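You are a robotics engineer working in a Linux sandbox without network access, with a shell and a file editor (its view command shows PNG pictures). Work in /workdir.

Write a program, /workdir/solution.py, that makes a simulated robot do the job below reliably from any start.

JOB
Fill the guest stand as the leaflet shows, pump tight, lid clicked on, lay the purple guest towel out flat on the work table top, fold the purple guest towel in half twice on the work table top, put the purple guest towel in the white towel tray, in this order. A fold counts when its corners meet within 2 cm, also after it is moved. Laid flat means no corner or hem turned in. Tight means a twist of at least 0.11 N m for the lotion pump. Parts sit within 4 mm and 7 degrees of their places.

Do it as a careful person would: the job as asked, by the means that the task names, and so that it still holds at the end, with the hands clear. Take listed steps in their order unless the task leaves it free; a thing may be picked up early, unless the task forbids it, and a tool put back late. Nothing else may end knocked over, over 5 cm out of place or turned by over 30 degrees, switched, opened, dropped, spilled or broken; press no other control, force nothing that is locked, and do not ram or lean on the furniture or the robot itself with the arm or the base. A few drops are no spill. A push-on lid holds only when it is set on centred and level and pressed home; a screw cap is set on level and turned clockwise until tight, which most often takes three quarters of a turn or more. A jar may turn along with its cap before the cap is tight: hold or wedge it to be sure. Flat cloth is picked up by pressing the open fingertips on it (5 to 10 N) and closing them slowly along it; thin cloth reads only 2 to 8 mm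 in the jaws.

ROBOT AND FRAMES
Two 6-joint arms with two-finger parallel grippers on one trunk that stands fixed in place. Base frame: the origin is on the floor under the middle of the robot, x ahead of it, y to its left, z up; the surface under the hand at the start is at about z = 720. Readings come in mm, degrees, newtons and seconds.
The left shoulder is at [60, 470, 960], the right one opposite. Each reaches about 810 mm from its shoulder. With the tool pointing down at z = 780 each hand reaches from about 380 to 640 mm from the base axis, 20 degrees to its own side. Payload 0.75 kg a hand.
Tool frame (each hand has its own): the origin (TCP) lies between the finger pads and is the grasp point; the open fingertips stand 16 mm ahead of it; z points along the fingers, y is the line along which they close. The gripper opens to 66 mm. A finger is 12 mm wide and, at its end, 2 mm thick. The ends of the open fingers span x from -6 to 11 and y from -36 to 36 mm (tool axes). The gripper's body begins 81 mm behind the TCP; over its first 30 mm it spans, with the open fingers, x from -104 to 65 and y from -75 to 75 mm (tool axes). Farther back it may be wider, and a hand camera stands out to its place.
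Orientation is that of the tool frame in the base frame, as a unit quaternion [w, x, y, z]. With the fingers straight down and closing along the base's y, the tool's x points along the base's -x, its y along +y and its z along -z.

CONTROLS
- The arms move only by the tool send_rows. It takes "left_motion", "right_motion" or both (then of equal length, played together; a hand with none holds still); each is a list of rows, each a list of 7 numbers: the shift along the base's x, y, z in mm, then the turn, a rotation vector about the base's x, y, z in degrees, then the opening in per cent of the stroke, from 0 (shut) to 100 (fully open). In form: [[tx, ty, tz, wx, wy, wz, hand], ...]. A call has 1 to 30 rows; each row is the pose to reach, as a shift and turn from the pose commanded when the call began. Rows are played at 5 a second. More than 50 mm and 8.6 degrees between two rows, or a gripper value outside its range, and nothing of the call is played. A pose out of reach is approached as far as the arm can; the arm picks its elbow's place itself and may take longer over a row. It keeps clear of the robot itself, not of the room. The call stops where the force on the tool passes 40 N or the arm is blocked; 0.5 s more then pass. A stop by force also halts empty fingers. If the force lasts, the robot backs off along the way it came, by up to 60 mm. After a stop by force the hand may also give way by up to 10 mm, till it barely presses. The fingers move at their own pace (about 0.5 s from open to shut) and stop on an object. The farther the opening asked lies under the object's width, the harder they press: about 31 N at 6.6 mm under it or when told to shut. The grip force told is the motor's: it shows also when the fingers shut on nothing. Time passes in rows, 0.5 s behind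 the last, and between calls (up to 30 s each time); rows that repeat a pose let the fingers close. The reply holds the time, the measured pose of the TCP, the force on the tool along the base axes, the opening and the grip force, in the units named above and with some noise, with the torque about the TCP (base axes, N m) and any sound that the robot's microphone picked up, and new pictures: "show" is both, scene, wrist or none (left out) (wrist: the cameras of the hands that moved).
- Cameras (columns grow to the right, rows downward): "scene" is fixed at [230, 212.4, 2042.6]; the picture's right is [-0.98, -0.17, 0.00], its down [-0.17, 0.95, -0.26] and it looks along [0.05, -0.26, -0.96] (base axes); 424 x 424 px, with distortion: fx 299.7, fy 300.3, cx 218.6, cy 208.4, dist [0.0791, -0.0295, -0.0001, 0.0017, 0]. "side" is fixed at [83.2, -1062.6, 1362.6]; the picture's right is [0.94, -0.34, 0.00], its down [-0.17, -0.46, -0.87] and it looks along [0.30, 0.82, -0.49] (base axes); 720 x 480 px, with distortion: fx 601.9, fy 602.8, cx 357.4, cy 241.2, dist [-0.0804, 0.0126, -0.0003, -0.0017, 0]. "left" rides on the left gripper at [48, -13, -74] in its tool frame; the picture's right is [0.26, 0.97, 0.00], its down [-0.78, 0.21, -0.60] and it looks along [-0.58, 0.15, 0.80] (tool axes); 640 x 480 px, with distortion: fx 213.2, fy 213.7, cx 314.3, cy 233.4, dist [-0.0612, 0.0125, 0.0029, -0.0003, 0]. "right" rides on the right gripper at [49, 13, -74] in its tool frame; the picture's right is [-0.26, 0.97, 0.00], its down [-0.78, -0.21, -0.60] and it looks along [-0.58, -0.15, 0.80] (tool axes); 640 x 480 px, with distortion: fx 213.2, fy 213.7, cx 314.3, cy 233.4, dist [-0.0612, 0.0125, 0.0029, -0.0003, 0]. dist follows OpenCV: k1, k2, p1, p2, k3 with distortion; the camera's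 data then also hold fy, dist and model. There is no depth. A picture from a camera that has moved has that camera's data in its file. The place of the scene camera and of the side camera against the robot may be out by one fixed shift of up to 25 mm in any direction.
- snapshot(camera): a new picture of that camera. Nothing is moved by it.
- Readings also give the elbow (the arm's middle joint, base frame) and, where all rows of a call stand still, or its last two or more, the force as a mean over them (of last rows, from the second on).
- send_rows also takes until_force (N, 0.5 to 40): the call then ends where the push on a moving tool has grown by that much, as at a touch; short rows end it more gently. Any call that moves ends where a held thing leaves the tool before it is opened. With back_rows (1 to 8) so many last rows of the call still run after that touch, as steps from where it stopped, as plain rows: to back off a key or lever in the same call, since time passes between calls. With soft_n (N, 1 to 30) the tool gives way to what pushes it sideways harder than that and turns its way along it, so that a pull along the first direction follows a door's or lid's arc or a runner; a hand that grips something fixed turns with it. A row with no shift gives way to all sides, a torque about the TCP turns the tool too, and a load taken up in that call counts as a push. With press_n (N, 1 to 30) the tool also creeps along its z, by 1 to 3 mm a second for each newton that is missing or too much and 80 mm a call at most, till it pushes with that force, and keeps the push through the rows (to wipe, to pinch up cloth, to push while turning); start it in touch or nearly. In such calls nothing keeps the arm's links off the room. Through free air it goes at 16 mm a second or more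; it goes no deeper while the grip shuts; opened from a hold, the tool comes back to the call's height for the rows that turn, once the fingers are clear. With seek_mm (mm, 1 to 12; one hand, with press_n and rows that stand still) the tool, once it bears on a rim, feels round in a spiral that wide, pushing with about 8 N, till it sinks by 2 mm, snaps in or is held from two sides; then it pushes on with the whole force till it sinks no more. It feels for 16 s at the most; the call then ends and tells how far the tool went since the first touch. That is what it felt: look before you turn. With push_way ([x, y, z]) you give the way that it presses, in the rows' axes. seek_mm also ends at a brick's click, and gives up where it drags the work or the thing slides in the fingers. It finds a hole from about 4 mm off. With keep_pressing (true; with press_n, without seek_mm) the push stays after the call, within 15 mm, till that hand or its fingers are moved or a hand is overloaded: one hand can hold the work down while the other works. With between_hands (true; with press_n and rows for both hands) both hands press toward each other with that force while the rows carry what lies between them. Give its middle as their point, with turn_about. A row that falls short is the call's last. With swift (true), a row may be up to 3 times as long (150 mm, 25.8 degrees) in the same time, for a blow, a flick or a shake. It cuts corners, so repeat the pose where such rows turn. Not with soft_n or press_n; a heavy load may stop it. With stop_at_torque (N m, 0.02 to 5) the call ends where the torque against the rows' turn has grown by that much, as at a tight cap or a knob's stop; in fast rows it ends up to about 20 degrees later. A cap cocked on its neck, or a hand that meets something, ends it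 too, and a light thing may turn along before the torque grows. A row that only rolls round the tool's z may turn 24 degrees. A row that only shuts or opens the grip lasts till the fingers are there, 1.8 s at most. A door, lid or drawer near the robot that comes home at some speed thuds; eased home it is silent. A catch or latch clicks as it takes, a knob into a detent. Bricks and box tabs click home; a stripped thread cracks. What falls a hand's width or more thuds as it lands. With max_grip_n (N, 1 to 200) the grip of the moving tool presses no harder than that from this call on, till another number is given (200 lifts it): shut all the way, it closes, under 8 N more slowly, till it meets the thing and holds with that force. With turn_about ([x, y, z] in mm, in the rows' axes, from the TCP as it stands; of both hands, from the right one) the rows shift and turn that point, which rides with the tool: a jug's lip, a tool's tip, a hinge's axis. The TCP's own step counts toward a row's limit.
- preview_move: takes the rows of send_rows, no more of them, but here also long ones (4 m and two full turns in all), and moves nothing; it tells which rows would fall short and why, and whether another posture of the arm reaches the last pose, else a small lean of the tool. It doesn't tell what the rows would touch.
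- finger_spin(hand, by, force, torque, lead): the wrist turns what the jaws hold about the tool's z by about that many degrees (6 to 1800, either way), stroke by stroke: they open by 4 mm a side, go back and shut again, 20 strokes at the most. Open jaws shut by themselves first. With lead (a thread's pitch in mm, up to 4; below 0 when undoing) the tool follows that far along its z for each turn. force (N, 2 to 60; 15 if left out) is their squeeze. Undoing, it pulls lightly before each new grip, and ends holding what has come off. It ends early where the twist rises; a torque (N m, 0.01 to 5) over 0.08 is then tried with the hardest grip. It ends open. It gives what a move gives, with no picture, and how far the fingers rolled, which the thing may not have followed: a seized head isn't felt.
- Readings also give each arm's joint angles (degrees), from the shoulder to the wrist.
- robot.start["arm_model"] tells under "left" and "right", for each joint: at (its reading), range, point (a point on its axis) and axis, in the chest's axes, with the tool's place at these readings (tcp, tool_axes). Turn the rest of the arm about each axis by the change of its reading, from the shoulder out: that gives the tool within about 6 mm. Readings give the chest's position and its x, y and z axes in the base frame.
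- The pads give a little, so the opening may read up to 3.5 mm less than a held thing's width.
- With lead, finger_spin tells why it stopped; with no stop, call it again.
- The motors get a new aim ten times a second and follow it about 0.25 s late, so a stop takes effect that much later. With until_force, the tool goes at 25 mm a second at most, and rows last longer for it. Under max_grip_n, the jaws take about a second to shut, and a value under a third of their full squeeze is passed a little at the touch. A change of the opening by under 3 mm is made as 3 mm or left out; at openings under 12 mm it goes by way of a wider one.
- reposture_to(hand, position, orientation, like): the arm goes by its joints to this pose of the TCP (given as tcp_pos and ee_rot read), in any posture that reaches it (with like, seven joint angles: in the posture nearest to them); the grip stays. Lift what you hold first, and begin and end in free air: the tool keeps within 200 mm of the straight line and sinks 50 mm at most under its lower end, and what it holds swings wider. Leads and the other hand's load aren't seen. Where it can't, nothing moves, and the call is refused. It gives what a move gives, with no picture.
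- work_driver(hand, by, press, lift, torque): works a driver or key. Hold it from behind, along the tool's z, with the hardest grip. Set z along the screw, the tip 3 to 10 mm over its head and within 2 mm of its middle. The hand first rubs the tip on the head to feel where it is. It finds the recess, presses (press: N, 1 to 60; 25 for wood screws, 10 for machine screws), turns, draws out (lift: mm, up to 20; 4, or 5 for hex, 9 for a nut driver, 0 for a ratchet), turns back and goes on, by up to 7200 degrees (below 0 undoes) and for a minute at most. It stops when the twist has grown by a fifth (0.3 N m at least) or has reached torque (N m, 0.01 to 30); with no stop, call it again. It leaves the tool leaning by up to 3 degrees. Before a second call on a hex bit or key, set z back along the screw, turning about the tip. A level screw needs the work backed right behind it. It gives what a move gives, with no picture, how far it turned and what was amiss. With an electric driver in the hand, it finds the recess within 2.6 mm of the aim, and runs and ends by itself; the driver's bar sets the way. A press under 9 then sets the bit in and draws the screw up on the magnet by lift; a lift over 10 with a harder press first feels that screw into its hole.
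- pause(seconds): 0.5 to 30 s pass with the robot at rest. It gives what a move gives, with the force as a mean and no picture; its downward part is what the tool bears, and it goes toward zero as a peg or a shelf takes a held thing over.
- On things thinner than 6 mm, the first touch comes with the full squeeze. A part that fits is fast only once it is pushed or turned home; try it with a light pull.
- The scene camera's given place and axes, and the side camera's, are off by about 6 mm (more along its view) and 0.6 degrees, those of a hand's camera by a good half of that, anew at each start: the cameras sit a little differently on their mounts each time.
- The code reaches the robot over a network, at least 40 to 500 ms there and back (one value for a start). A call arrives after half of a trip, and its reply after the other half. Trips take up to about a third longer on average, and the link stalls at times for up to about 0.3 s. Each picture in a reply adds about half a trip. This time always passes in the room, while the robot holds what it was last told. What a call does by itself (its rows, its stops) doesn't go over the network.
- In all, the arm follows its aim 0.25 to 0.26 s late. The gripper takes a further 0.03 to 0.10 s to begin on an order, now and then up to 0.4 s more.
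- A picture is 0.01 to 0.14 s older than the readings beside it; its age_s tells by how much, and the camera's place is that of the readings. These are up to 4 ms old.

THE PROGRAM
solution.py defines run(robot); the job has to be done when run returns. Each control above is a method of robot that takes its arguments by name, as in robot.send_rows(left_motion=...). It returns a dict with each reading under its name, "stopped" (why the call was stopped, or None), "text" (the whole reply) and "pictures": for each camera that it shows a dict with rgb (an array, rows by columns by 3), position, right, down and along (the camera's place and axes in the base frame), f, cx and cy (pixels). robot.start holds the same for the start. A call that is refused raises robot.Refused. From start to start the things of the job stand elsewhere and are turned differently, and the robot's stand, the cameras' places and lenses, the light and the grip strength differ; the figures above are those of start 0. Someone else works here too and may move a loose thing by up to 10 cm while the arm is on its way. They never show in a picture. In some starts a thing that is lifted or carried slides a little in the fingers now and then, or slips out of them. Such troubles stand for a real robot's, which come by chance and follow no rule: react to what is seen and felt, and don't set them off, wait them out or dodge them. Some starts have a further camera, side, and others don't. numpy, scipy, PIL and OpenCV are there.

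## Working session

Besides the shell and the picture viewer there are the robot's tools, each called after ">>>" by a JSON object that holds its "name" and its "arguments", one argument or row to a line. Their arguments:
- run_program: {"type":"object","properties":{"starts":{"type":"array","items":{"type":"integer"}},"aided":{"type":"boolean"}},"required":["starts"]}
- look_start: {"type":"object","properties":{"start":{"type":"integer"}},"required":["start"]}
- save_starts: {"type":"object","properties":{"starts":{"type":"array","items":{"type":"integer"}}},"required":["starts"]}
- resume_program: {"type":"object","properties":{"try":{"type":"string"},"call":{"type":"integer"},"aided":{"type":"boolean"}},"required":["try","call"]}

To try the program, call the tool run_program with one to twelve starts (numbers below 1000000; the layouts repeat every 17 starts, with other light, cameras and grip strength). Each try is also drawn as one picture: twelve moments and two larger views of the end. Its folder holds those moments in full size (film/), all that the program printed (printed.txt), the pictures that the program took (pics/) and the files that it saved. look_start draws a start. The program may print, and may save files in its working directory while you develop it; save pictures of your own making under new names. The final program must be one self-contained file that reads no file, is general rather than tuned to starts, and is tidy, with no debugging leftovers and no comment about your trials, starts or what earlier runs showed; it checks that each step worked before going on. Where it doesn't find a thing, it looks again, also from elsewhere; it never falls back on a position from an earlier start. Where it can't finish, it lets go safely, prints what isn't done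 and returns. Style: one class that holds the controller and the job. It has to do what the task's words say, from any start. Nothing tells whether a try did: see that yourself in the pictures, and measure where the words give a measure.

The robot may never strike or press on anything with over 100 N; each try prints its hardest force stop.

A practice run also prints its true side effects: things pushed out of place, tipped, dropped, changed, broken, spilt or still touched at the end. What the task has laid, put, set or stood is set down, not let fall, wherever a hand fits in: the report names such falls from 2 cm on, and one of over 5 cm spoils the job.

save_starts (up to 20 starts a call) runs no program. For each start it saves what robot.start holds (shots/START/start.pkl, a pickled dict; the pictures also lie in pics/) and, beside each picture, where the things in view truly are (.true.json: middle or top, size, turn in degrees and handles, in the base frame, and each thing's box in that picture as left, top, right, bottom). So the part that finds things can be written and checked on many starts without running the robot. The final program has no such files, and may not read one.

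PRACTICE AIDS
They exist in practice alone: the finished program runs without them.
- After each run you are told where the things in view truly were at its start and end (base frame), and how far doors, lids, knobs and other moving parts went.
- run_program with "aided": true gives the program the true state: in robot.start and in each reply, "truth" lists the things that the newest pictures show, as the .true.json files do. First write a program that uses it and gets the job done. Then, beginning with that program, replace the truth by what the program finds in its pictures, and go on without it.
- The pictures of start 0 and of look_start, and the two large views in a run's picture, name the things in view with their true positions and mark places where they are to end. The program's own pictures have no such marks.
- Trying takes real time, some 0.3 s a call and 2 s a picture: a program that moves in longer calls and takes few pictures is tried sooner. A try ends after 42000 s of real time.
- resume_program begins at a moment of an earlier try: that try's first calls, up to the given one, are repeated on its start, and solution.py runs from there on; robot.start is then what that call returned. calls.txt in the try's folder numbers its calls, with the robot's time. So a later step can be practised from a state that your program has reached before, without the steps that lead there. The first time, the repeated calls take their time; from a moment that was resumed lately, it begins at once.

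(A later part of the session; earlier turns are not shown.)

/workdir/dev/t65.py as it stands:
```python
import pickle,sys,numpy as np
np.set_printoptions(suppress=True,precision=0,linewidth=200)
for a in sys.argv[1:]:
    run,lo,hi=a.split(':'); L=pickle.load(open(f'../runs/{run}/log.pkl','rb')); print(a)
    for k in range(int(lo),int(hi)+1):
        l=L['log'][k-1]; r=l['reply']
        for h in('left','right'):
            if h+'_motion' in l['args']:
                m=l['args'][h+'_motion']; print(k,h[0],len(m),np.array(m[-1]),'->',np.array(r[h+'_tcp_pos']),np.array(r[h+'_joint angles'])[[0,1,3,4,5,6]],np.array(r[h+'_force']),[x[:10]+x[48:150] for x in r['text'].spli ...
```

```bash
cd /workdir/dev; sed -n 330,698p job_stand.py
```

```text
            say('  lowered', self.load_foot()[2] - seat(depth - 8)[2], self.load_foot() - seat(), self.reply['right_force'])
            if self.load_foot()[2] < seat(depth - 3.5)[2]:
                self.lower(self.pressing('right', seat(), force), heading)
                say('  seated', self.load_foot() - seat(), self.reply['right_force'])
                if self.load_foot()[2] < seat(min(5, depth / 2))[2]:
                    return
            self.move('right', lifted(self.pose('right'), seat(depth + 7)[2] - self.load_foot()[2]), speed=40, show=True)
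        raise Trouble(f'the {self.load} would not go into its place')

    def let_go(self):
        """Open the fingers and draw the hand up clear of the load; within the dish's rim they have hardly room to open."""
        name, top = self.load, BULK[self.load][1]
        self.move('right', self.pose('right'))
        self.note(name, self.load_foot())
        self.load = None
        if name == 'soap' and self.tips('right')[2] < self.where('dish')[2] + BULK['dish'][1] + 3:
            self.grip({'right': self.gap('right') + 4.5}, 4)
            self.move('right', lifted(self.pose('right'), 8), speed=30)
        self.grip({'right': min(STROKE, self.gap('right') + 14)}, 4)
        self.move('right', lifted(self.pose('right'), self.where(name)[2] + top + 15 - self.tips('right')[2]), speed=70, show=True)

    # ------------------------------------------------------------ filling the stand

    def place_of(self, name):
        """Where the foot of a thing belongs."""
        well, height = PLACES[name]
        return apply(self.board('stand'), [*WELLS[well][:2], STAND_TOP - WELL_DEPTH + height])

    def seat(self, name):
        """Stand a thing in its well."""
        self.pick(name, self.place_of(name))
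        heading = self.carry(self.place_of(name), WELL_DEPTH + 12)
        self.insert(lambda: self.place_of(name), WELL_DEPTH, heading, straight={'dish': 0, 'pot': 4}.get(name, 2))
        self.empty.discard(name)
        self.let_go()
        self.confirm(name)

    def confirm(self, name):
        """See that a thing which has just been let go stands in its place."""
        place = self.place_of(name)
        foot, share = self.check(name, self.look('right'), place)
        say('check', name, foot - place, round(share, 2), rel(self.robot, name))
        if share > 0.4 and np.linalg.norm(foot - place) < 2.5:
            return self.note(name, (foot + place) / 2)
        foot, share = self.check(name, self.look_down('right', place - [40, 0, 0], 240), self.place_of(name))
        say('check again', foot - self.place_of(name), round(share, 2))
        if (share < 0.3 or np.linalg.norm(foot - self.place_of(name)) > 5) and name != 'lid':
            raise Trouble(f'the {name} is not in its place')
        self.note(name, self.place_of(name))

    def spare_spot(self, name, grasp=None):
        """A free spot of the tray for a thing, out of the way of the hand at grasp; the far right is filled first."""
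        (radius, top), others = BULK[name], self.cylinders([name])
        spots = np.array([(x, y, TRAY_FLOOR) for x in range(-20, 73 - int(radius), 3) for y in range(-72, 73, 3)])

        def room_at(p):
            gaps = [np.hypot(p[0] - x, p[1] - y) - r - radius for x, y, r, _, _ in others]
            if grasp is not None and min(gaps) > 0:
                gaps.append(self.room('right', grasp, 22, surface_of([(p[0], p[1], radius, p[2], p[2] + top)])))
            return min(*gaps, 9)

        places = apply(self.board('blue tray'), spots)
        return places[np.argmax([room_at(p) for p in places] + spots @ [0.04, -0.004, 0])]

    def set_aside(self, spot):
        """Set the load down on spot as it was when it was taken; if it has tipped since, that levels it."""
        self.in_hand = self.as_taken
        heading = self.carry(spot, 16)
        self.settle('right', self.holding(spot + [0, 0, 8], heading), 2, 2)
        self.lower(self.pressing('right', spot, 3), heading)
        self.let_go()

    def put_back(self):
        """Return a load that cannot stand by itself to where it was taken from."""
        self.travel('right', lifted(self.taken_at, 50), speed=100)
        self.settle('right', lifted(self.taken_at, 50))
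        self.move('right', self.taken_at, speed=40, until_force=12)
        self.load = None
        self.grip({'right': self.gap('right') + 14})
        self.move('right', lifted(self.pose('right'), 50), speed=70)

    def park(self, name, grasp=None):
        """Set a thing aside on the tray, out of the way of the hand at grasp."""
        spot = self.spare_spot(name, grasp)
        self.pick(name, spot)
        self.set_aside(spot)

    def lay_soap(self):
        self.pick('soap', self.place_of('soap'))
        heading = self.carry(self.place_of('soap'), 22, ['dish'])
        self.insert(lambda: self.place_of('soap'), 8, heading, 1.2)
        self.let_go()
        self.confirm('soap')

    def close_pot(self):
        """Set the lid on the pot and press it until it clicks."""
        self.pick('lid', self.place_of('lid'))

        def rim(rise=0.0):
            return self.where('pot') + [0, 0, BULK['pot'][1] + rise]

        heading, self.heard = self.carry(rim(), 14, ['pot']), ''
        for force in (14, 18, 22, 26):
            self.align(lambda: rim(7), heading, 1.2)
            self.hook(rim(), heading, 1)
            say('  lowered', self.load_foot()[2] - rim(-8)[2], self.load_foot() - rim(), self.heard)
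            if 'snap' not in self.heard:
                self.call('send_rows', right_motion=[[0.0] * 6 + [self.opening['right'] * 100 / STROKE]] * 5, press_n=force, seek_mm=6)
                say('  lid', force, self.load_foot() - rim(), self.heard)
            if 'snap' not in self.heard and self.load_foot()[2] < rim(-4)[2]:
                self.bear_down(heading, force + 6)
                say('  lid', force + 6, self.load_foot() - rim(), self.heard)
            if 'snap' in self.heard:
                self.let_go()
                return self.confirm('lid')
            self.move('right', lifted(self.pose('right'), 30), speed=40, show=True)
        raise Trouble('the lid would not click on')

    def heading(self, hand='right'):
        return heading_of(self.pose(hand))

    def bearing(self, hand, point):
        """The direction of a point from the hand's shoulder."""
        out = point[:2] - self.arm[hand]['points'][0][:2]
        return np.degrees(np.arctan2(out[1], out[0]))

    def pressing(self, hand, point, force):
        """Where to aim so that the arm presses straight down on point with about that force; it is softer at long reach."""
        stiffness = 0.8 * (490 / np.clip(self.reach(hand, point), 390, 620)) ** 2.2
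        return point - force / stiffness * (turn([0, 0, self.bearing(hand, point)]) @ [0.47, 0, 1])

    def set_pump(self):
        """Take the pump from its holder, hang it into the flask and start its thread."""
        view = self.locate('pump', self.where('pump'), 110, 210)
        self.note('holder', self.where('pump') - [0, 0, PUMP_FOOT])
        nozzle = wrap(BEARINGS[nozzle_votes(view, self.where('pump')).argmax()], 180)
        self.pick('pump', self.place_of('pump'), [nozzle + side for side in (30, 15, 0, -20)])
        self.move('right', lifted(self.pose('right'), 56), speed=40)

        def neck(rise=0.0):
            return self.where('flask') + [0, 0, PUMP_LOOSE + rise]

        heading = self.carry(neck(), 50, ['flask'], [self.bearing('right', neck()) + 155])
        self.insert(lambda: neck(12), 64 - PUMP_LOOSE, heading, 0.7, 'flask', 0)
        for _ in range(3):
            self.align(lambda: neck(9), heading, 0.9, 'flask')
            if self.lower(neck(-2), heading) < 4.8:
                break
        self.bear_down(heading, 6)
        self.twist(heading, 310)
        self.in_hand = inverse(self.pose('right')) @ frame(neck(-2.0))
        self.let_go()

    def see_pump(self):
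        """Measure the pump on the flask; gives the votes for where its nozzle points."""
        view = self.look('right')
        foot, share = self.check('flask', view)
        if share > 0.3 and np.linalg.norm(foot - self.place_of('flask')) < 2.5:
            self.note('flask', np.r_[foot[:2], self.place_of('flask')[2]])
        say('  flask seen', round(share, 2))
        guess = np.r_[self.where('flask')[:2], self.where('pump')[2]]
        pose, _, share = fit_round(THINGS['pump'], view, frame(guess), [0.5, 0.5, 2, 0.3, 0.3, 0.1])
        say('  pump seen', round(share, 2), pose[:3, 3] - self.place_of('flask'), rel(self.robot, 'pump'), rel(self.robot, 'flask'))
        height = np.clip(pose[2, 3] - self.where('flask')[2], PLACES['pump'][1], PUMP_LOOSE)
        self.note('pump', self.where('flask') + [0, 0, height] if share > 0.5 else guess)
        return nozzle_votes(view, self.where('pump'))

    def take_head(self, highest):
        """Grip the pump's head, clear of the nozzle, with the fingertips on its collar; gives the hand's heading and the nozzle's."""
        def grasp(rise):
            return tool_at(self.where('pump') + [0, 0, COLLAR + rise], tool_axes(heading), PAD)

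        votes = self.see_pump()
        for _ in range(6):
            nozzle = BEARINGS[votes.argmax()]
            heading = highest - max(0.0, (highest - nozzle + 24) % 180 - 48)
            self.move('right', self.way_round('right', self.pose('right'), grasp(28)), 44, speed=80, show=True)
            votes = votes + self.see_pump()
            if abs(wrap(BEARINGS[votes.argmax()] - heading, 180)) > 33:
                continue
            self.move('right', grasp(1.5), 36, speed=40)
            if self.pose('right')[2, 3] < grasp(7)[2, 3]:
                self.settle('right', grasp(1.5), 1.2, 2)
                self.grip({'right': 0}, 5)
                say('  head', self.gap('right'), apply(self.pose('right'), PAD) - self.place_of('flask'), BEARINGS[votes.argmax()])
                if abs(self.gap('right') - 15.5) < 3:
                    self.load, self.in_hand = 'pump', inverse(self.pose('right')) @ frame(self.where('pump'))
                    self.in_hand[1, 3] = 0
                    return heading, BEARINGS[votes.argmax()]
                self.note('pump', self.where('pump') + [0, 0, 2.5 * np.sign(self.gap('right') - 15.5)])
                self.grip({'right': 36})
            self.move('right', lifted(self.pose('right'), 28), speed=60, show=True)
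            votes = self.see_pump()
        raise Trouble('the pump could not be gripped')

    def bear_down(self, heading, force):
        """Press the load down with about that force, without pushing it aside."""
        foot = np.r_[self.where(PLACES[self.load][0])[:2], self.load_foot()[2]]
        pads, aim = apply(self.holding(foot, heading), PAD), self.pressing('right', foot, force)
        self.move('right', self.pose('right'))
        for _ in range(3):
            if self.move('right', self.holding(aim, heading), speed=25, pressed=True):
                break
            miss = (apply(self.pose('right'), PAD) - pads) * [1, 1, 0]
            say('    press', miss, self.reply['right_force'], self.load_foot()[2] - foot[2], extra(self.reply))
            if np.linalg.norm(miss) < 1.5 and -3 < self.push('right') - force < 6:
                break
            aim = self.pressing('right', aim - miss, np.clip(force - self.push('right'), -3, 8))

    def twist(self, heading, by):
        """Turn the pump clockwise as it is pressed; gives the new heading and how surely the pump resists, from 0 to 1."""
        aim = (self.goal['right'] @ self.in_hand)[:3, 3]
        stopped = self.move('right', [self.holding(aim - [0, 0, a / 120], heading - a) for a in np.linspace(0, by, int(2 + by / 10))],
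                            pressed=True, stop_at_torque=TWIST)
        heading += wrap(self.heading() - heading + by / 2) - by / 2
        felt = -self.reading('right')[:3, 2] @ self.reply['right_wrist_torque']
        say('  turn', round(heading), self.load_foot() - self.place_of('flask'), self.reply['right_force'], round(felt, 2), bool(stopped))
        return heading, 1.0 if 'torque' in (stopped or '') else np.interp(felt, [0.13, 0.15, 0.25], [0, 0.34, 1])

    def screw_pump(self):
        """Screw the pump down until it sits low and resists; pressing holds the flask still.

        Once it resists the turns are kept short, since a head that slips in the fingers rolls out of them."""
        middle = self.bearing('right', self.where('flask'))
        for stroke_count, force in enumerate((11, 19, 20, 22, 24, 25)):
            heading, resisted = self.take_head(middle + 158)[0], 0.0
            self.bear_down(heading, force)
            while heading > middle - (158 if resisted else 135) and resisted < 1:
                if not self.holds() or np.linalg.norm((self.load_foot() - self.where('flask'))[:2]) > 7:
                    break
                heading, resists = self.twist(heading, 15 if resisted else min(50, heading - middle + 145))
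                resisted = (resisted + resists) * (resists > 0)
                if resisted < 1 and self.holds() and self.push('right') < force - 5:
                    self.bear_down(heading, force)
            self.let_go()
            self.see_pump()
            if resisted >= 1 and (stroke_count > 2 or self.where('pump')[2] < self.place_of('pump')[2] + 2.5):
                return self.confirm('flask')
        raise Trouble('the pump would not get tight')

    def face_nozzle(self):
        """Turn the flask in its well, clockwise by the pump, until the nozzle points to the front as in the leaflet."""
        def turn_from(nozzle):
            return (nozzle - heading_of(self.board('stand')) - 180 + 25) % 360 - 25

        middle = self.bearing('right', self.where('flask'))
        for within in (5, 6, 8, 12, 20):
            by = turn_from(BEARINGS[self.see_pump().argmax()])
            say('  nozzle off', by)
            if abs(by) < within:
                return
            heading, nozzle = self.take_head(middle + min(158, by / 2 + 90))
            foot, by = self.load_foot(), min(turn_from(nozzle) + 2, heading - middle + 160)
            self.move('right', [self.holding(foot, heading - a) for a in np.linspace(0, by, int(2 + abs(by) / 10))], touch=True)
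            self.let_go()
        print('The nozzle may not point to the front.')

    # ------------------------------------------------------------ the toothbrush

    def find_brush(self):
        """The pose of the lying brush, and its covariance."""
        for view in self.views_of('right', self.board('blue tray')[:3, 3], 220):
            fits = [fit_round(THINGS['brush'], view, guess, [4, 4, 5, 1.5, 1.5, 4], self.cylinders())
                    for guess in brush_guesses(view, TABLE + 18)]
            pose, cov, share = max(fits, key=lambda fit: fit[2])
            say('  brush', share, pose[:3, 3], pose[:3, 2] * 57.3)
            if share > 0.75:
                return pose, cov
        raise Trouble('the toothbrush was not found')

    def brush_grasp(self, lying, skip=()):
        """A slanting grip on the handle, rolled about it as far as the hand needs for room."""
        left = unit(np.cross([0, 0, 1], lying[:3, 2]))
        axes = np.c_[lying[:3, 2], left, np.cross(lying[:3, 2], left)]
        point = apply(lying, [0, 0, THINGS['brush'].grip[1]])
        depth = 7.0 if point[2] > self.ground(point) + 10 else 10.0
        return self.roomiest([(abs(roll) / 5, tool_at(point, axes @ turn([roll, 0, 0]) @ tool_axes(0, -20), [3, 0, depth]))
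                              for roll in range(-35, 36, 5)], 22, skip)

    def pick_brush(self):
        self.stands.pop('brush', None)
        for _ in range(5):
            lying, cov = self.find_brush()
            grasp = self.brush_grasp(lying, ['pot'])
            if self.room('right', grasp, 22, surface_of(self.cylinders(set(self.stands) - {'pot'}))) < 4:
                self.park('pot', grasp)
                continue
            in_hand = inverse(grasp) @ lying
            self.travel('right', lifted(grasp @ frame([0, 0, -22]), 30), 30, show=True)
            for back in (22, 0):
                seen, cov, share = fit_round(THINGS['brush'], self.look('right'), lying, cov + np.diag([1, 1, 0.6, 0.3, 0.3, 0.5]) ** 2, self.cylinders())
                say('  brush', share, seen[:3, 3], seen[:3, 2] * 57.3)
                if share < 0.45:
                    break
                swing = np.degrees(np.cross(lying[:3, 2], seen[:3, 2]))
                lying = frame(seen[:3, 3], turn(swing) @ lying[:3, :3])
                grasp = lying @ inverse(in_hand)
                if back:
                    self.move('right', grasp @ frame([0, 0, -back]), 22, speed=60, show=True)
            else:
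                self.settle('right', grasp @ frame([0, 0, -22]), 1.5)
                self.move('right', grasp, speed=30)
                self.settle('right', grasp, 1.2, 2)
                self.grip({'right': 0}, 5)
                say('  closed', self.gap('right'), (inverse(self.pose('right')) @ lying)[:3, 3], in_hand[:3, 3])
                if abs(self.gap('right') - 10.5) < 3:
                    in_hand[[0, 2], 3] = (inverse(self.pose('right')) @ lying)[[0, 2], 3]
                    self.load, self.in_hand, self.taken_at = 'brush', in_hand, self.pose('right')
                    return self.move('right', lifted(self.pose('right'), 30), speed=50, show=True)
                self.grip({'right': 22})
            self.move('right', [self.pose('right') @ frame([0, 0, -22]), lifted(self.pose('right') @ frame([0, 0, -22]), 30)])
        raise Trouble('the toothbrush could not be picked up')

    def stand_brush(self):
        """Turn the brush upright and lower it into its socket."""
        self.pick_brush()
        self.see_load(self.look('right'))

        def seat():
            return self.where('socket') + [0, 0, SOCKET[2] - SOCKET_DEPTH]

        self.travel('right', tool_at(seat() + [-15, -25, 130], tool_axes(60, 10)), speed=100, show=True)
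        self.see_load(self.look('right'))
        self.travel('right', self.holding(seat() + [-25, -45, SOCKET_DEPTH + 25], 60), speed=100, show=True)
        self.see_load(self.look('right'))
        heading = self.carry(seat(), SOCKET_DEPTH + 12, ['socket'], (45, 60, 75))
        self.insert(seat, SOCKET_DEPTH, heading, force=0, probe=2.5)
        self.empty.discard('socket')
        self.move('right', self.pose('right'))
        self.load = None
        self.note('brush', seat())
        self.grip({'right': 26}, 4)
        back = self.pose('right') @ frame([0, 0, -45])
        self.move('right', [back, lifted(back, 120), tool_at(seat() + [-20, -35, 200], tool_axes(heading), PAD)], speed=100)

    def over_brush(self, heading, rise, shift=(0.0, 0.0), ahead=0.0):
        """The pose with the fingertips by rise over the top of the standing brush."""
        return tool_at(self.where('brush') + np.r_[shift, BULK['brush'][1] + rise], tool_axes(heading), TIP + [ahead, 0, 0])

    def see_bristles(self):
        """How far the top of the standing brush is off the socket's axis, and which way the bristles point."""
        for heading in (0, 50, -50):
            self.travel('right', self.over_brush(heading, 30), 30, show=True)
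            lean, bearing, fit = fit_brush_head(self.look('right'), self.where('brush') - [0, 0, 1.5])
            say('  bristles', lean, bearing, fit, rel(self.robot, 'brush'))
            if fit > 0.6:
                return lean + 1.5 * turn([0, 0, heading])[:2, 0], bearing
        raise Trouble('the toothbrush does not stand in its socket')

    def face_bristles(self):
        """Take the standing brush by its flat head, set it upright and turn the bristles as in the leaflet."""
        for turns in range(4):
            lean, bearing = self.see_bristles()
            wanted = heading_of(self.board('stand')) - 90
            if turns and abs(wrap(bearing - wanted)) < 20 and (np.linalg.norm(lean) < 4.5 or turns == 3):
                return
            start, end, ahead = (wrap(bearing + 180), wanted + 180, 1.8) if abs(bearing) > 40 else (bearing, wanted, -2.5)
            self.move('right', self.way_round('right', self.pose('right'), self.over_brush(start, 10, lean, ahead)), speed=60)
            self.settle('right', self.over_brush(start, 10, lean, ahead), 1.2)
            if not self.move('right', self.over_brush(start, -11, lean, ahead), speed=40, until_force=12):
                self.grip({'right': 0}, 6)
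                say('  gap', self.gap('right'))
                shares = np.linspace(0, 1, int(2 + abs(end - start) / 10))
                path = [self.over_brush(start + s * (end - start), -10.5, (1 - s) * lean + s * np.array([0, 1.5]), ahead) for s in shares]
                self.move('right', path, speed=40)
                self.settle('right', path[-1], 1.0)
                self.grip({'right': 26}, 5)
            self.move('right', lifted(self.pose('right'), 30), speed=60)
        raise Trouble('the toothbrush could not be turned')
```

```bash
cd /workdir/dev; cat cloth.py; cat hooks.py; cat ed.py; ls ../runs | tail -14
```

```text
# ---------------------------------------------------------------- the towel

LONG, SHORT = 355.0, 275.0
HALF_STRIP = 72.0                                         # half its width when folded once
FOLDED = 174.0                                            # its length when folded twice
THIN = 0.8                                                # the least that cloth reads in the jaws
INSET = 11.0                                              # a corner is held this far along its hem
BITE, SPRING = 44.0, 33.0                                 # how much of the strip's end is pinched up, and springs out when let go
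STAGGER = 10.0                                            # the first fold's top layer is set off by this: it comes out of the second longer
FACING = {'left': -90.0, 'right': 90.0}                   # headings of the hands when they hold an edge between them
CELL = 2.0
GRID = np.stack(np.meshgrid(np.arange(130, 850, CELL), np.arange(-560, 560, CELL), indexing='ij'), -1)


def purple(tint):
    """From 0 to 1: how much of each pixel is the towel's colour."""
    return np.clip(np.minimum((tint[..., 1] + tint[..., 0] - 0.1) / 0.6, (tint[..., 0] + 0.3) / 0.2), 0, 1)


def towel_outline(views, level=TABLE + 3):
    """The towel's outline from above, counterclockwise in steps of CELL, and which of its points border on what no view shows."""
    cloth, weight = np.zeros((2, *GRID.shape[:2]))
    for view in views:
        points = np.dstack([GRID, np.full(GRID.shape[:2], level)])
        pixels = project(view.pic, view.cam, points)
        steep = unit(view.cam[:3, 3] - points)[..., 2] ** 12 * (sample(1 - view.hidden, pixels, cv2.BORDER_CONSTANT) > 0)
        cloth, weight = cloth + steep * sample(purple(view.tint), pixels), weight + steep
    seen = weight > 0.6 ** 12
    mask = cv2.morphologyEx((seen & (cloth > weight / 2)).astype(np.uint8), cv2.MORPH_CLOSE, np.ones((3, 3), np.uint8))
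    contours = cv2.findContours(mask, cv2.RETR_EXTERNAL, cv2.CHAIN_APPROX_NONE)[0]
    if not contours:
        return np.zeros((0, 2)), np.zeros(0, bool)
    columns, rows = max(contours, key=cv2.contourArea)[:, 0].T
    points, unsure = GRID[rows, columns], cv2.dilate(1 - seen.astype(np.uint8), np.ones((5, 5), np.uint8))[rows, columns]
    points = sum(np.roll(points, k, 0) for k in (-1, 0, 1)) / 3
    along = np.r_[0, np.cumsum(np.linalg.norm(np.roll(points, -1, 0) - points, axis=1))]
    even = [np.interp(np.arange(0, along[-1], CELL), along[:-1], v, period=along[-1]) for v in (*points.T, unsure)]
    return np.stack(even[:2], 1), even[2] > 0


def cross(a, b):
    return a[..., 0] * b[..., 1] - a[..., 1] * b[..., 0]


def area_of(outline):
    return cross(outline, np.roll(outline, -1, 0)).sum() / 2


def corners_of(outline, unsure):
    """The outline's corners, each with its place, its two edges' directions, its angle and how cleanly it is cut."""
    def ahead(steps):
        return np.roll(outline, -steps, 0) - outline

    angles = np.degrees(np.arctan2(cross(ahead(9), ahead(-9)), (ahead(9) * ahead(-9)).sum(1))) % 360
    corners = []
    for k in np.flatnonzero((angles < 130) & (angles <= np.min([np.roll(angles, s) for s in range(-10, 11)], axis=0))):
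        sides = [outline[(k + sign * np.arange(3, 19)) % len(outline)] for sign in (1, -1)]
        if unsure[(k + np.arange(-8, 9)) % len(outline)].any():
            continue
        edges = unit([side[-5:].mean(0) - side[:5].mean(0) for side in sides])
        rough = max(np.abs(cross(side - side.mean(0), edge)).max() for side, edge in zip(sides, edges))
        angle = np.degrees(np.arctan2(cross(*edges), edges[0] @ edges[1])) % 360
        blunt, point = 0.0, outline[k]
        if 40 < angle < 140:
            meeting = sides[0].mean(0) + edges[0] * cross(sides[1].mean(0) - sides[0].mean(0), edges[1]) / cross(*edges)
            blunt = np.linalg.norm(meeting - point)
            point = meeting if blunt < 6 else point
        if angle < 135:
            corners.append(SimpleNamespace(point=point, edges=edges, inward=unit(edges.sum(0)), angle=angle,
                                           flaw=rough + blunt, index=k))
    return corners


def doubt_in(corner):
    """How little a corner of the outline looks like one of the towel's own."""
    return corner.flaw + max((corner.angle - 100) / 3, (80 - corner.angle) / 12, 0)


def on_outline(outline, a, b):
    """Whether a hem between two corners can lie all along the outline."""
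    return min((b.index - a.index) % len(outline), (a.index - b.index) % len(outline)) * CELL < LONG + 30


def edge_of(outline, unsure, point, outward, half):
    """The outline's edge that faces outward, within half to either side of point: where it passes point, and which way it faces."""
    axes = np.array([outward, [-outward[1], outward[0]]])
    out, along = ((outline - point) @ axes.T).T
    facing = unit(np.roll(outline, -3, 0) - np.roll(outline, 3, 0)) @ axes[1] > 0.85
    chosen = facing & ~unsure & (np.abs(along) < half) & (np.abs(out) < 110)
    if chosen.sum() * CELL < 0.7 * half:
        return None
    slope, level = theilslopes(out[chosen], along[chosen], method='joint')[:2]
    return point + level * axes[0], unit(axes[0] - slope * axes[1])


def middle_of(outline, unsure, point, outward):
    """The middle of the folded towel's end at point, measured from its far side, the first fold, or else from its near side."""
    far = np.array([outward[1], -outward[0]]) * np.sign(outward[1])
    for way, half in ((far, HALF_STRIP), (-far, SHORT / 4)):
        side = edge_of(outline, unsure, point - 50 * outward + half * way, way, 35)
        if side:
            return point + ((side[0] - point) @ way - half) * way
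    return point


def rectangle_of(corners):
    """If there are four corners: the far ones by hand, and the lengths of the sides from the far one round; else None."""
    if len(corners) != 4:
        return None
    points = np.array([corner.point for corner in corners])
    k = np.argmax(points[:, 0] + np.roll(points[:, 0], -1))
    return {'right': corners[k], 'left': corners[(k + 1) % 4]}, np.roll(np.linalg.norm(np.roll(points, -1, 0) - points, axis=1), -k)


def box_of(outline, toward):
    """The least rectangle round an outline: the middle of its side that faces most that way, which way it faces, and
    the rectangle's size along and across that."""
    middle, size, angle = cv2.minAreaRect(outline.astype(np.float32))
    k = max(range(4), key=lambda k: turn([0, 0, angle + 90 * k])[:2, 0] @ toward)
    outward, size = turn([0, 0, angle + 90 * k])[:2, 0], np.roll(size, k)
    return middle + size[0] / 2 * outward, outward, size


# ================================================================ development only
import pickle, time, traceback
np.set_printoptions(suppress=True, linewidth=200, precision=1)
class Logged:
    def __init__(s, robot):
        s.robot, s.start, s.Refused, s.log, s.job, s.truth = robot, robot.start, robot.Refused, [], None, {}
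        s.note(robot.start)
    def note(s, r):
        for t in r.get('truth') or []: s.truth[t['name']] = t
    def __getattr__(s, name):
        f = getattr(s.robot, name)
        def g(**k):
            r = f(**k); s.note(r)
            light = dict(r); light['pictures'] = {c: {a: b for a, b in p.items() if a != 'rgb'} for c, p in (r.get('pictures') or {}).items()}
            s.log.append({'name': name, 'args': k, 'reply': light}); return r
        return g
def say(*a): print(*a, file=open('log.txt', 'a'))
def dev(robot, body):
    L = Logged(robot); views = []; L.marks, L.first, L.side = {}, 0, 'side' in robot.start['pictures']
    if SAVED:
        import base64; d, L.first, L.side, L.truth = pickle.loads(base64.b64decode(SAVED)); J = Job.__new__(Job); J.__dict__.update(d, robot=L)
    else: J = Job(L)
    look = J.look
    def spy(hand, *a, **k):
        v = look(hand, *a, **k); w = SimpleNamespace(cam=v.cam, pic={a: b for a, b in v.pic.items() if a != 'rgb'}, more=dict(boards={b: J.board(b) for b in BOARDS}, load=J.load, in_hand=J.in_hand, stands=dict(J.stands))); views.append((len(L.log), hand, w, J.pose(hand), J.gap(hand), dict(L.truth))); return v
    J.look = spy
    try: body(J, L)
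    except Exception as e: print('CRASH', repr(e)); say(traceback.format_exc())
    pickle.dump(L.marks, open('marks.pkl', 'wb'))
    V = [dict(call=n, hand=h, cam=v.cam, pose=p, gap=g, truth=t, tag=getattr(v, 'tag', None), **v.more,
              pic={a: b for a, b in v.pic.items() if a != 'rgb'}) for n, h, v, p, g, t in views]
    pickle.dump(dict(start=robot.start, log=L.log, views=V, state=J.state, cov=J.cov, mount=J.mount, table=J.table, opening=J.opening,
                     known=J.known), open('log.pkl', 'wb'))
NAMES = {'mug': 'tooth mug', 'flask': 'lotion flask', 'pot': 'cotton wool pot', 'dish': 'round soap dish', 'soap': 'round rose soap', 'pump': 'lotion pump', 'lid': 'wooden pot lid', 'brush': 'guest toothbrush', 'towel': 'purple guest towel', 'stand': 'guest stand'}
def rel(L, n):
    if NAMES[n] not in L.truth: return ''
    t, s = L.truth[NAMES[n]], L.truth['guest stand']; p = apply(inverse(board_pose([*s['centre'][:2], s['yaw'] + 90])), [*t['centre'][:2], t['foot_top_z'][0]])
    return 'TRUE %s %s tilt %s yaw %s' % (n, p.round(), t['tilt'], t['yaw'])
def extra(r): return [x[:150] for x in r['text'].split('\n') if not x.startswith(('left_', 'left joints', 'chest', 'right_', 'right joints', 'time', 'pictures', 'truth'))]
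def tw(L):
    if 'purple guest towel' not in L.truth: return np.zeros((4, 3)), 0, 0
    t = L.truth['purple guest towel']; return np.array(t['own_corners']), t['lies_open'], t['top_z']
def peek(J, L, tag, cam='side'):
    L.snapshot(camera=cam if L.side else 'scene'); c, o, z = tw(L); d = lambda a, b: np.linalg.norm((c[a] - c[b])[:2]).round(); say(tag, *(['SPREAD', max(d(a, b) for a in range(4) for b in range(4))] if tag.isupper() else []), len(L.log), '(%d)' % mark(J, L), c.round().astype(int).tolist(), o, z, 'gap', J.gap('left'), J.gap('right'))
def mark(J, L):
    d = {k: v for k, v in J.__dict__.items() if k not in ('robot', 'look')}; d['fresh'] = {}; d['reply'] = {k: v for k, v in J.reply.items() if k != 'pictures'}
    n = L.first + len(L.log); L.marks[n] = pickle.dumps((d, n, L.side, L.truth)); return n
def calib(J):
    v = J.look('right'); J.find_board(v, 'blue tray'); J.find_board(v, 'stand')
    J.look_down('right', J.board('blue tray')[:3, 3]); J.look_down('right', J.board('stand')[:3, 3], 220, 40)
    J.locate_board('left', 'white tray', [420, 280]); J.look_down('left', J.board('white tray')[:2, 3] + [-30, -130], 230, -50)
def show_corners(o, cs): say('outline', round(area_of(o) / LONG / SHORT, 2), [(c.point.round().astype(int).tolist(), round(c.angle), round(c.flaw)) for c in cs])
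import re
def sub(f,a,b,n=1):
    s=open(f).read(); assert s.count(a)>=1 and (n!=1 or s.count(a)==1),(s.count(a),a); open(f,'w').write(s.replace(a,b))
def method(f,name,new):
    """replace a def (method or function) by new text"""
    s=open(f).read(); m=re.search(r'^( *)def %s\(.*?(?=\n+\1(?:def |# ---|@)|\n\n\n|\Z)'%name,s,re.S|re.M); assert m,name
    t=s[:m.start()]+new.strip('\n')+s[m.end():]
    if not new.strip(): t=s[:m.start()].rstrip('\n')+s[m.end():]
    open(f,'w').write(t.rstrip('\n')+'\n')
def show(f,*names):
    s=open(f).read()
    for name in names: print(re.search(r'^( *)def %s\(.*?(?=\n+\1(?:def |# ---|@)|\n\n\n|\Z)'%name,s,re.S|re.M).group(0)+'\n')
if __name__=='__main__':
    import sys; show(sys.argv[1],*sys.argv[2:])
053_start32
053_start33
054_start34
054_start35
054_start36
054_start37
054_start38
054_start39
054_start40
054_start41
054_start42
054_start43
054_start44
054_start45
```

```bash
cd /workdir/runs; for s in 34 35 37; do echo "=== $s"; grep -n -E "STOP|NOTE" 054_start$s/log.txt | cut -c1-260 | head -24; cat 054_start$s/printed.txt | head; done
```

```text
=== 34
149:  STOP 242 stopped in row 8 (right hand): the held thing left the tool; the commanded pose is now the measured one ['stopped in row 8 (right hand): the held thing left the tool; the commanded pose is now the measured one']
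150:NOTE the right arm was stopped: stopped in row 8 (right hand): the held thing left the tool; the commanded pose is now the measured one 243
157:NOTE the dish has tipped in the fingers 261
172:  STOP 298 stopped in row 5 (right hand): it sank and bears again, or is held from two sides; the commanded pose is now the measured one ['the right tool went since the first touch: [-0.1, -0.3, -0.7]', 'heard: snap', 'stopped in row 5 (right hand): it san
191:  STOP 331 stopped in row 7 (right hand): the held thing left the tool; the commanded pose is now the measured one ['stopped in row 7 (right hand): the held thing left the tool; the commanded pose is now the measured one']
293:NOTE deep [15.5 15.4]
305:NOTE aside [-0.  0.] 6.4
307:NOTE h 122
309:NOTE slid -8
311:NOTE slid 0
313:NOTE short 2
320:NOTE bite 34
327:NOTE stowed [186. 144.] [ 79.7 100.2 720. ]
the right arm was stopped: stopped in row 8 (right hand): the held thing left the tool; the commanded pose is now the measured one; trying again
the dish has tipped in the fingers; trying again
a corner of the towel could not be taken
a corner of the towel could not be taken
=== 35
10:  STOP 19 stopped in row 6 (right hand): the held thing left the tool; the commanded pose is now the measured one ['stopped in row 6 (right hand): the held thing left the tool; the commanded pose is now the measured one']
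11:NOTE the right arm was stopped: stopped in row 6 (right hand): the held thing left the tool; the commanded pose is now the measured one 20
140:  STOP 204 stopped in row 6 (right hand): the held thing left the tool; the commanded pose is now the measured one ['stopped in row 6 (right hand): the held thing left the tool; the commanded pose is now the measured one']
141:NOTE the right arm was stopped: stopped in row 6 (right hand): the held thing left the tool; the commanded pose is now the measured one 205
181:  STOP 263 stopped in row 5 (right hand): it sank and bears again, or is held from two sides; the commanded pose is now the measured one ['the right tool went since the first touch: [1.0, 0.1, -0.7]', 'heard: snap', 'stopped in row 5 (right hand): it sank 
198:  STOP 291 stopped in row 3 (left hand): the force on the tool passed its limit at 40 N (the readings are from after the stop); the commanded pose is now the measured one ['stops so far: 1, the hardest at 40 N', 'stopped in row 3 (left hand): the force on 
237:  STOP 352 stopped in row 5 (right hand): the held thing left the tool; the commanded pose is now the measured one ['stops so far: 1, the hardest at 40 N', 'stopped in row 5 (right hand): the held thing left the tool; the commanded pose is now the measured
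256:  STOP 380 stopped in row 5 (right hand): the held thing left the tool; the commanded pose is now the measured one ['stops so far: 1, the hardest at 40 N', 'stopped in row 5 (right hand): the held thing left the tool; the commanded pose is now the measured
261:NOTE deep [ 7.5 -2.8]
273:NOTE aside [-0.  0.] 6.5
275:NOTE h 125
277:NOTE slid -4
279:NOTE slid 8
281:NOTE short 5
288:NOTE bite 44
295:NOTE stowed [177.7 148.5] [ 84.1 107.6 720. ]
the right arm was stopped: stopped in row 6 (right hand): the held thing left the tool; the commanded pose is now the measured one; trying again
the right arm was stopped: stopped in row 6 (right hand): the held thing left the tool; the commanded pose is now the measured one; trying again
=== 37
162:NOTE the pot would not go into its place 212
185:  STOP 261 stopped in row 5 (right hand): it sank and bears again, or is held from two sides; the commanded pose is now the measured one ['the right tool went since the first touch: [1.5, -0.3, -8.6]', 'heard: snap', 'stopped in row 5 (right hand): it sank
261:  STOP 386 stopped in row 5 (left hand): the held thing left the tool; the commanded pose is now the measured one ['stopped in row 5 (left hand): the held thing left the tool; the commanded pose is now the measured one']
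296:NOTE deep [14.2 16.4]
308:NOTE aside [ 0. -0.] 7.0
310:NOTE h 125
312:NOTE slid 4
314:NOTE slid 10
316:NOTE short 7
323:NOTE bite 34
330:NOTE stowed [182.6 148.2] [ 92.8  97.3 720. ]
the pot would not go into its place; trying again
a corner of the towel could not be taken
a corner of the towel could not be taken
a corner of the towel could not be taken
a corner of the towel could not be taken
```

```bash
cd /workdir/runs; for s in 44 41 45; do echo "=== $s"; grep -n -E "STOP" 054_start$s/log.txt | cut -c1-330 | head -8;  done
```

```text
=== 44
72:  STOP 92 stopped in row 7 (right hand): the torque grew by the amount asked; the commanded pose is now the measured one ['stopped in row 7 (right hand): the torque grew by the amount asked; the commanded pose is now the measured one']
110:  STOP 157 stopped in row 6 (right hand): the force on the tool changed by as much as was asked; the commanded pose now lies on the row's line, as far along as the tool got ["stopped in row 6 (right hand): the force on the tool changed by as much as was asked; the commanded pose now lies on the row's line, as far along as t"
112:  STOP 163 stopped in row 4 (right hand): the force on the tool changed by as much as was asked; the commanded pose now lies on the row's line, as far along as the tool got ["stopped in row 4 (right hand): the force on the tool changed by as much as was asked; the commanded pose now lies on the row's line, as far along as t"
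141:  STOP 223 stopped in row 5 (right hand): it sank and bears again, or is held from two sides; the commanded pose is now the measured one ['the right tool went since the first touch: [0.8, 0.0, -1.4]', 'heard: snap', 'stopped in row 5 (right hand): it sank and bears again, or is held from two sides; the commanded pose is now 
207:  STOP 316 None ['right hand out of reach, approached as far as the arm can: row 15 (row 15: the arm would meet the other arm; short by 51.0 mm and 2.0 degrees)']
208:  STOP 317 None ['right hand out of reach, approached as far as the arm can: row 1 (row 1: the arm would meet the other arm; short by 5.0 mm and 1.0 degrees)']
209:  STOP 319 None ['right hand out of reach, approached as far as the arm can: row 1 (row 1: the arm would meet the other arm; short by 4.0 mm and 1.0 degrees)']
210:  STOP 320 None ['right hand out of reach, approached as far as the arm can: row 1 (row 1: the arm would meet the other arm; short by 4.0 mm and 1.0 degrees)']
=== 41
146:  STOP 207 stopped in row 5 (right hand): it sank and bears again, or is held from two sides; the commanded pose is now the measured one ['the right tool went since the first touch: [0.3, 0.3, -0.6]', 'heard: snap', 'stopped in row 5 (right hand): it sank and bears again, or is held from two sides; the commanded pose is now 
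251:  STOP 363 None ['right hand out of reach, approached as far as the arm can: row 13 (row 13: the arm would meet the other arm; short by 13.0 mm and 1.0 degrees)']
256:  STOP 382 None ['right hand out of reach, approached as far as the arm can: row 11 (row 11: the arm would meet the other arm; short by 9.0 mm and 0.0 degrees)']
272:  STOP 424 stopped in row 3 (left hand): the held thing left the tool; the commanded pose is now the measured one ['stopped in row 3 (left hand): the held thing left the tool; the commanded pose is now the measured one']
275:  STOP 430 stopped in row 6 (left hand): the held thing left the tool; the commanded pose is now the measured one ['stopped in row 6 (left hand): the held thing left the tool; the commanded pose is now the measured one']
322:  STOP 494 stopped in row 5 (right hand): the held thing left the tool; the commanded pose is now the measured one ['stopped in row 5 (right hand): the held thing left the tool; the commanded pose is now the measured one']
=== 45
150:  STOP 198 stopped in row 5 (right hand): it sank and bears again, or is held from two sides; the commanded pose is now the measured one ['the right tool went since the first touch: [1.0, -0.1, -0.6]', 'heard: snap', 'stopped in row 5 (right hand): it sank and bears again, or is held from two sides; the commanded pose is now
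168:  STOP 231 None ['right hand out of reach, approached as far as the arm can: row 9 (row 9: the arm would meet the other arm; short by 3.0 mm and 0.0 degrees)']
170:  STOP 232 stopped in row 5 (right hand): the held thing left the tool; the commanded pose is now the measured one ['stopped in row 5 (right hand): the held thing left the tool; the commanded pose is now the measured one']
188:  STOP 261 stopped in row 5 (right hand): the held thing left the tool; the commanded pose is now the measured one ['stopped in row 5 (right hand): the held thing left the tool; the commanded pose is now the measured one']
```

```bash
cd /workdir/dev; python t65.py 054_start34:238:246 | cut -c1-200; python t65.py 054_start35:16:23 | cut -c1-200; python t65.py 054_start35:201:207 | cut -c1-200; sed -n 145,170p ../runs/054_start34/log.txt | cut -c1-160; sed -n 1,20p ../runs/054_start35/log.txt | cut -c1-160
```

```text
054_start34:238:246
238 r 2 [ -0.   0.  -0.  -0.   0.   0. 100.] -> [ 373. -328.  778.] [ 23.  22. 121.   5.  38.  23.] [1. 0. 0.] 
239 r 6 [  0.  -1. -21.  -0.  -0.  -0. 100.] -> [ 370. -331.  756.] [ 23.  25. 122.   5.  35.  23.] [-4. -1. -0.] 
240 r 3 [  1.   1.   0.   0.  -0.  -0. 100.] -> [ 373. -328.  757.] [ 23.  25. 121.   5.  35.  23.] [ 1.  1. -1.] 
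241 r 7 [ 0.  0.  0.  0.  0.  0. 58.] -> [ 373. -328.  757.] [ 23.  25. 121.   5.  35.  23.] [ 2.  1. -0.] 
242 r 11 [106. -21.  35.   1.  -0.  -9.  58.] -> [ 456. -343.  787.] [ 16.  30. 103.   4.  49.  25.] [-2. -0. -0.] ['stopped inft the tool; the commanded pose is now the measured one']
243 r 5 [-1.  1. 30.  0.  0.  0. 58.] -> [ 455. -343.  815.] [ 16.  26. 102.   4.  53.  25.] [-0.  1. -2.] 
244 r 4 [  0.   0.   0.   0.   0.   0. 100.] -> [ 455. -343.  815.] [ 16.  26. 102.   4.  53.  25.] [-0.  0. -1.] 
245 r 5 [ -2.   0.   3.   0.  -1.   8. 100.] -> [ 453. -343.  819.] [ 16.  25. 103.   5.  53.  17.] [1. 1. 0.] 
246 r 4 [ -1.   0.  23.   0.  -0.   0. 100.] -> [ 453. -343.  841.] [ 16.  23. 102.   4.  56.  17.] [-1. -1. -1.] 
054_start35:16:23
16 r 2 [ 1.  1.  0.  0. -0. -0. 88.] -> [ 311. -368.  825.] [ 21.   3. 137.   2.  38. -34.] [ 2.  0. -1.] 
17 r 9 [  1.  -1. -49.  -0.  -0.  -0.  88.] -> [ 312. -370.  777.] [ 21.  12. 139.   2.  28. -34.] [ 1. -0. -1.] 
18 r 7 [ 0.  0.  0.  0.  0.  0. 33.] -> [ 311. -369.  777.] [ 21.  12. 139.   3.  28. -35.] [ 1.  0. -1.] 
19 r 18 [230.  51.  41.   1.  -1.   1.  33.] -> [ 347. -357.  820.] [ 20.   9. 130.   2.  40. -36.] [ 0.  0. -1.] ['stopped inft the tool; the commanded pose is now the measured one']
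20 r 5 [-1.  0. 30.  0.  0.  0. 33.] -> [ 344. -358.  848.] [ 20.   5. 129.   2.  46. -36.] [ 0.  1. -2.] 
21 r 4 [  0.   0.   0.   0.   0.   0. 100.] -> [ 344. -358.  849.] [ 20.   5. 128.   2.  46. -35.] [-3. -0. -1.] 
22 r 8 [  0.  -1.  -1.   1.   1. -30.  88.] -> [ 346. -359.  849.] [ 20.   4. 129.   2.  45.  -5.] [-3. -2.  0.] 
23 r 5 [-1.  0. 51.  0. -0.  0. 88.] -> [ 345. -357.  898.] [ 21.  -2. 125.   2.  55.  -5.] [-1. -1. -1.] 
054_start35:201:207
201 r 7 [  0.  -1. -27.  -0.   0.  -0.  94.] -> [ 349. -377.  762.] [   8.   19.  136.   38.   25. -109.] [-1. -1. -0.] 
202 r 2 [ 1. -1.  0.  0. -0. -0. 94.] -> [ 350. -378.  762.] [   8.   19.  136.   39.   25. -110.] [ 1.  0. -3.] 
203 r 7 [ 0.  0.  0.  0.  0.  0. 39.] -> [ 350. -379.  762.] [   8.   19.  136.   38.   25. -110.] [-2.  0. -0.] 
204 r 12 [126. -72.  36.   2.   0. -40.  39.] -> [ 404. -402.  794.] [  3.  17. 127.  28.  31. -87.] [ 2. -1. -0.] ['stopped inft the tool; the commanded pose is now the measured one']
205 r 5 [-0.  1. 31.  0. -0.  0. 39.] -> [ 403. -400.  824.] [  3.  12. 126.  25.  36. -84.] [ 2.  0. -2.] 
206 r 4 [  0.   0.   0.   0.   0.   0. 100.] -> [ 403. -401.  824.] [  3.  12. 126.  25.  36. -83.] [ 4.  1. -2.] 
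207 r 6 [ -0.  -0. -11.   1.  -1. -15.  94.] -> [ 403. -402.  814.] [  4.  12. 130.  26.  28. -70.] [-0.  0.  1.] 
  lowered 2.434561444510109 [ 0.1 -1.   8.4] [3.0, 0.1, -2.9]
  seated [ 1.3 -0.4  1.3] [-0.9, -0.3, 1.0]
check pot [ 0.  -1.3  0.2] 0.65 TRUE pot [-32. -53.  10.] tilt 0 yaw -69.0
== stand the dish in its well (233) 482.5
  STOP 242 stopped in row 8 (right hand): the held thing left the tool; the commanded pose is now the measured one ['stopped in row 8 (right hand): the held thi
NOTE the right arm was stopped: stopped in row 8 (right hand): the held thing left the tool; the commanded pose is now the measured one 243
    load 33 0.84 [-2.8 -0.  24.8] [ -0.4 -14.5]
    load 1 0.74 [-3.   0.  24.9] [-0.  -0.3]
  aligned 1 [ 0.8 -0.4  1.5]
    load 1 0.68 [-3.2  0.  24.5] [-1.4 -0.6]
  lowered 5.431955168978561 [-1.8  0.9 11.4] [-12.1, -1.0, 7.7]
    load 1 0.68 [-3.4 -0.  24.3] [-1.5 -1.3]
NOTE the dish has tipped in the fingers 261
    load 1 0.84 [ 2.1 -0.1 29. ] [-0.3 -0.6]
    load 1 0.88 [ 2.  -0.1 29. ] [ 0.2 -0.4]
  aligned 1 [-0.1  0.5  0.1]
    load 1 0.89 [ 1.7 -0.  29.3] [-0.4 -0. ]
  lowered -0.83104614127069 [-1.3 -0.5  5.2] [-0.8, -0.6, -0.9]
  seated [1.1 0.5 0.4] [1.4, -0.1, 6.9]
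check dish [0.2 0.1 0.3] 0.9 TRUE dish [-34.  42.  10.] tilt 0 yaw -97.0
== click the lid on (285) 580.9
    load 1 0.9 [ 6.7  0.  28. ] [-0.2  0.5]
    load 1 1.0 [ 6.8  0.1 27.8] [0.4 0.5]
    load 1 1.0 [ 6.8  0.1 27.8] [-0.1  0.1]
  aligned 2 [-0.4 -0.3 -0.2]
    load 1 1.0 [ 7.2 -0.  27.5] [0.5 1.6]
== find the things (0) 0.0
== stand the mug in its well (2) 6.3
    load 1 0.96 [ 1.   0.2 65.9] [-0.1 -0.8]
    load 1 0.89 [ 1.2  0.1 65.8] [0.  0.2]
  aligned 1 [0.  0.2 1.3]
  lowered -0.2788160215612834 [ 0.1 -0.1  5.7] [-1.9, 0.3, -1.6]
  seated [ 1.1 -0.6  1. ] [-0.3, -0.2, 6.7]
check mug [ 0.2 -0.4  1.3] 0.88 TRUE mug [29. -3. 10.] tilt 0 yaw -90.0
== stand the flask in its well (13) 28.4
  STOP 19 stopped in row 6 (right hand): the held thing left the tool; the commanded pose is now the measured one ['stopped in row 6 (right hand): the held thin
NOTE the right arm was stopped: stopped in row 6 (right hand): the held thing left the tool; the commanded pose is now the measured one 20
    load 1 0.78 [ 1.4 -0.2 49.7] [-0.1 -0.3]
    load 1 0.77 [ 1.3 -0.3 49.7] [ 0.1 -0. ]
  aligned 1 [-0.4 -0.2  0.4]
  lowered 8.008475742944483 [ 2.2  1.4 14. ] [-3.5, -1.8, 7.5]
    load 1 0.72 [ 2.8 -0.3 49.5] [-1.7  0.3]
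    load 1 0.71 [ 2.8 -0.6 49.5] [-0.2 -0.4]
    load 1 0.76 [ 2.9 -0.5 49.5] [ 0.1 -0.1]
    load 1 0.76 [ 2.9 -0.5 49.5] [-0.  -0.4]
    load 1 0.73 [ 2.9 -0.7 49.5] [-0.2 -0.1]
```

```bash
cd /workdir/runs; grep -l "the right arm was stopped: stopped in row .* held thing left" */log.txt; ls -d 04[5-9]* 05* | cut -c1-3 | uniq -c
```

```text
013_start3/log.txt
054_start34/log.txt
054_start35/log.txt
      4 045
      4 046
      1 047
      1 048
     12 049
     11 050
      6 051
     10 052
     12 053
     12 054
```

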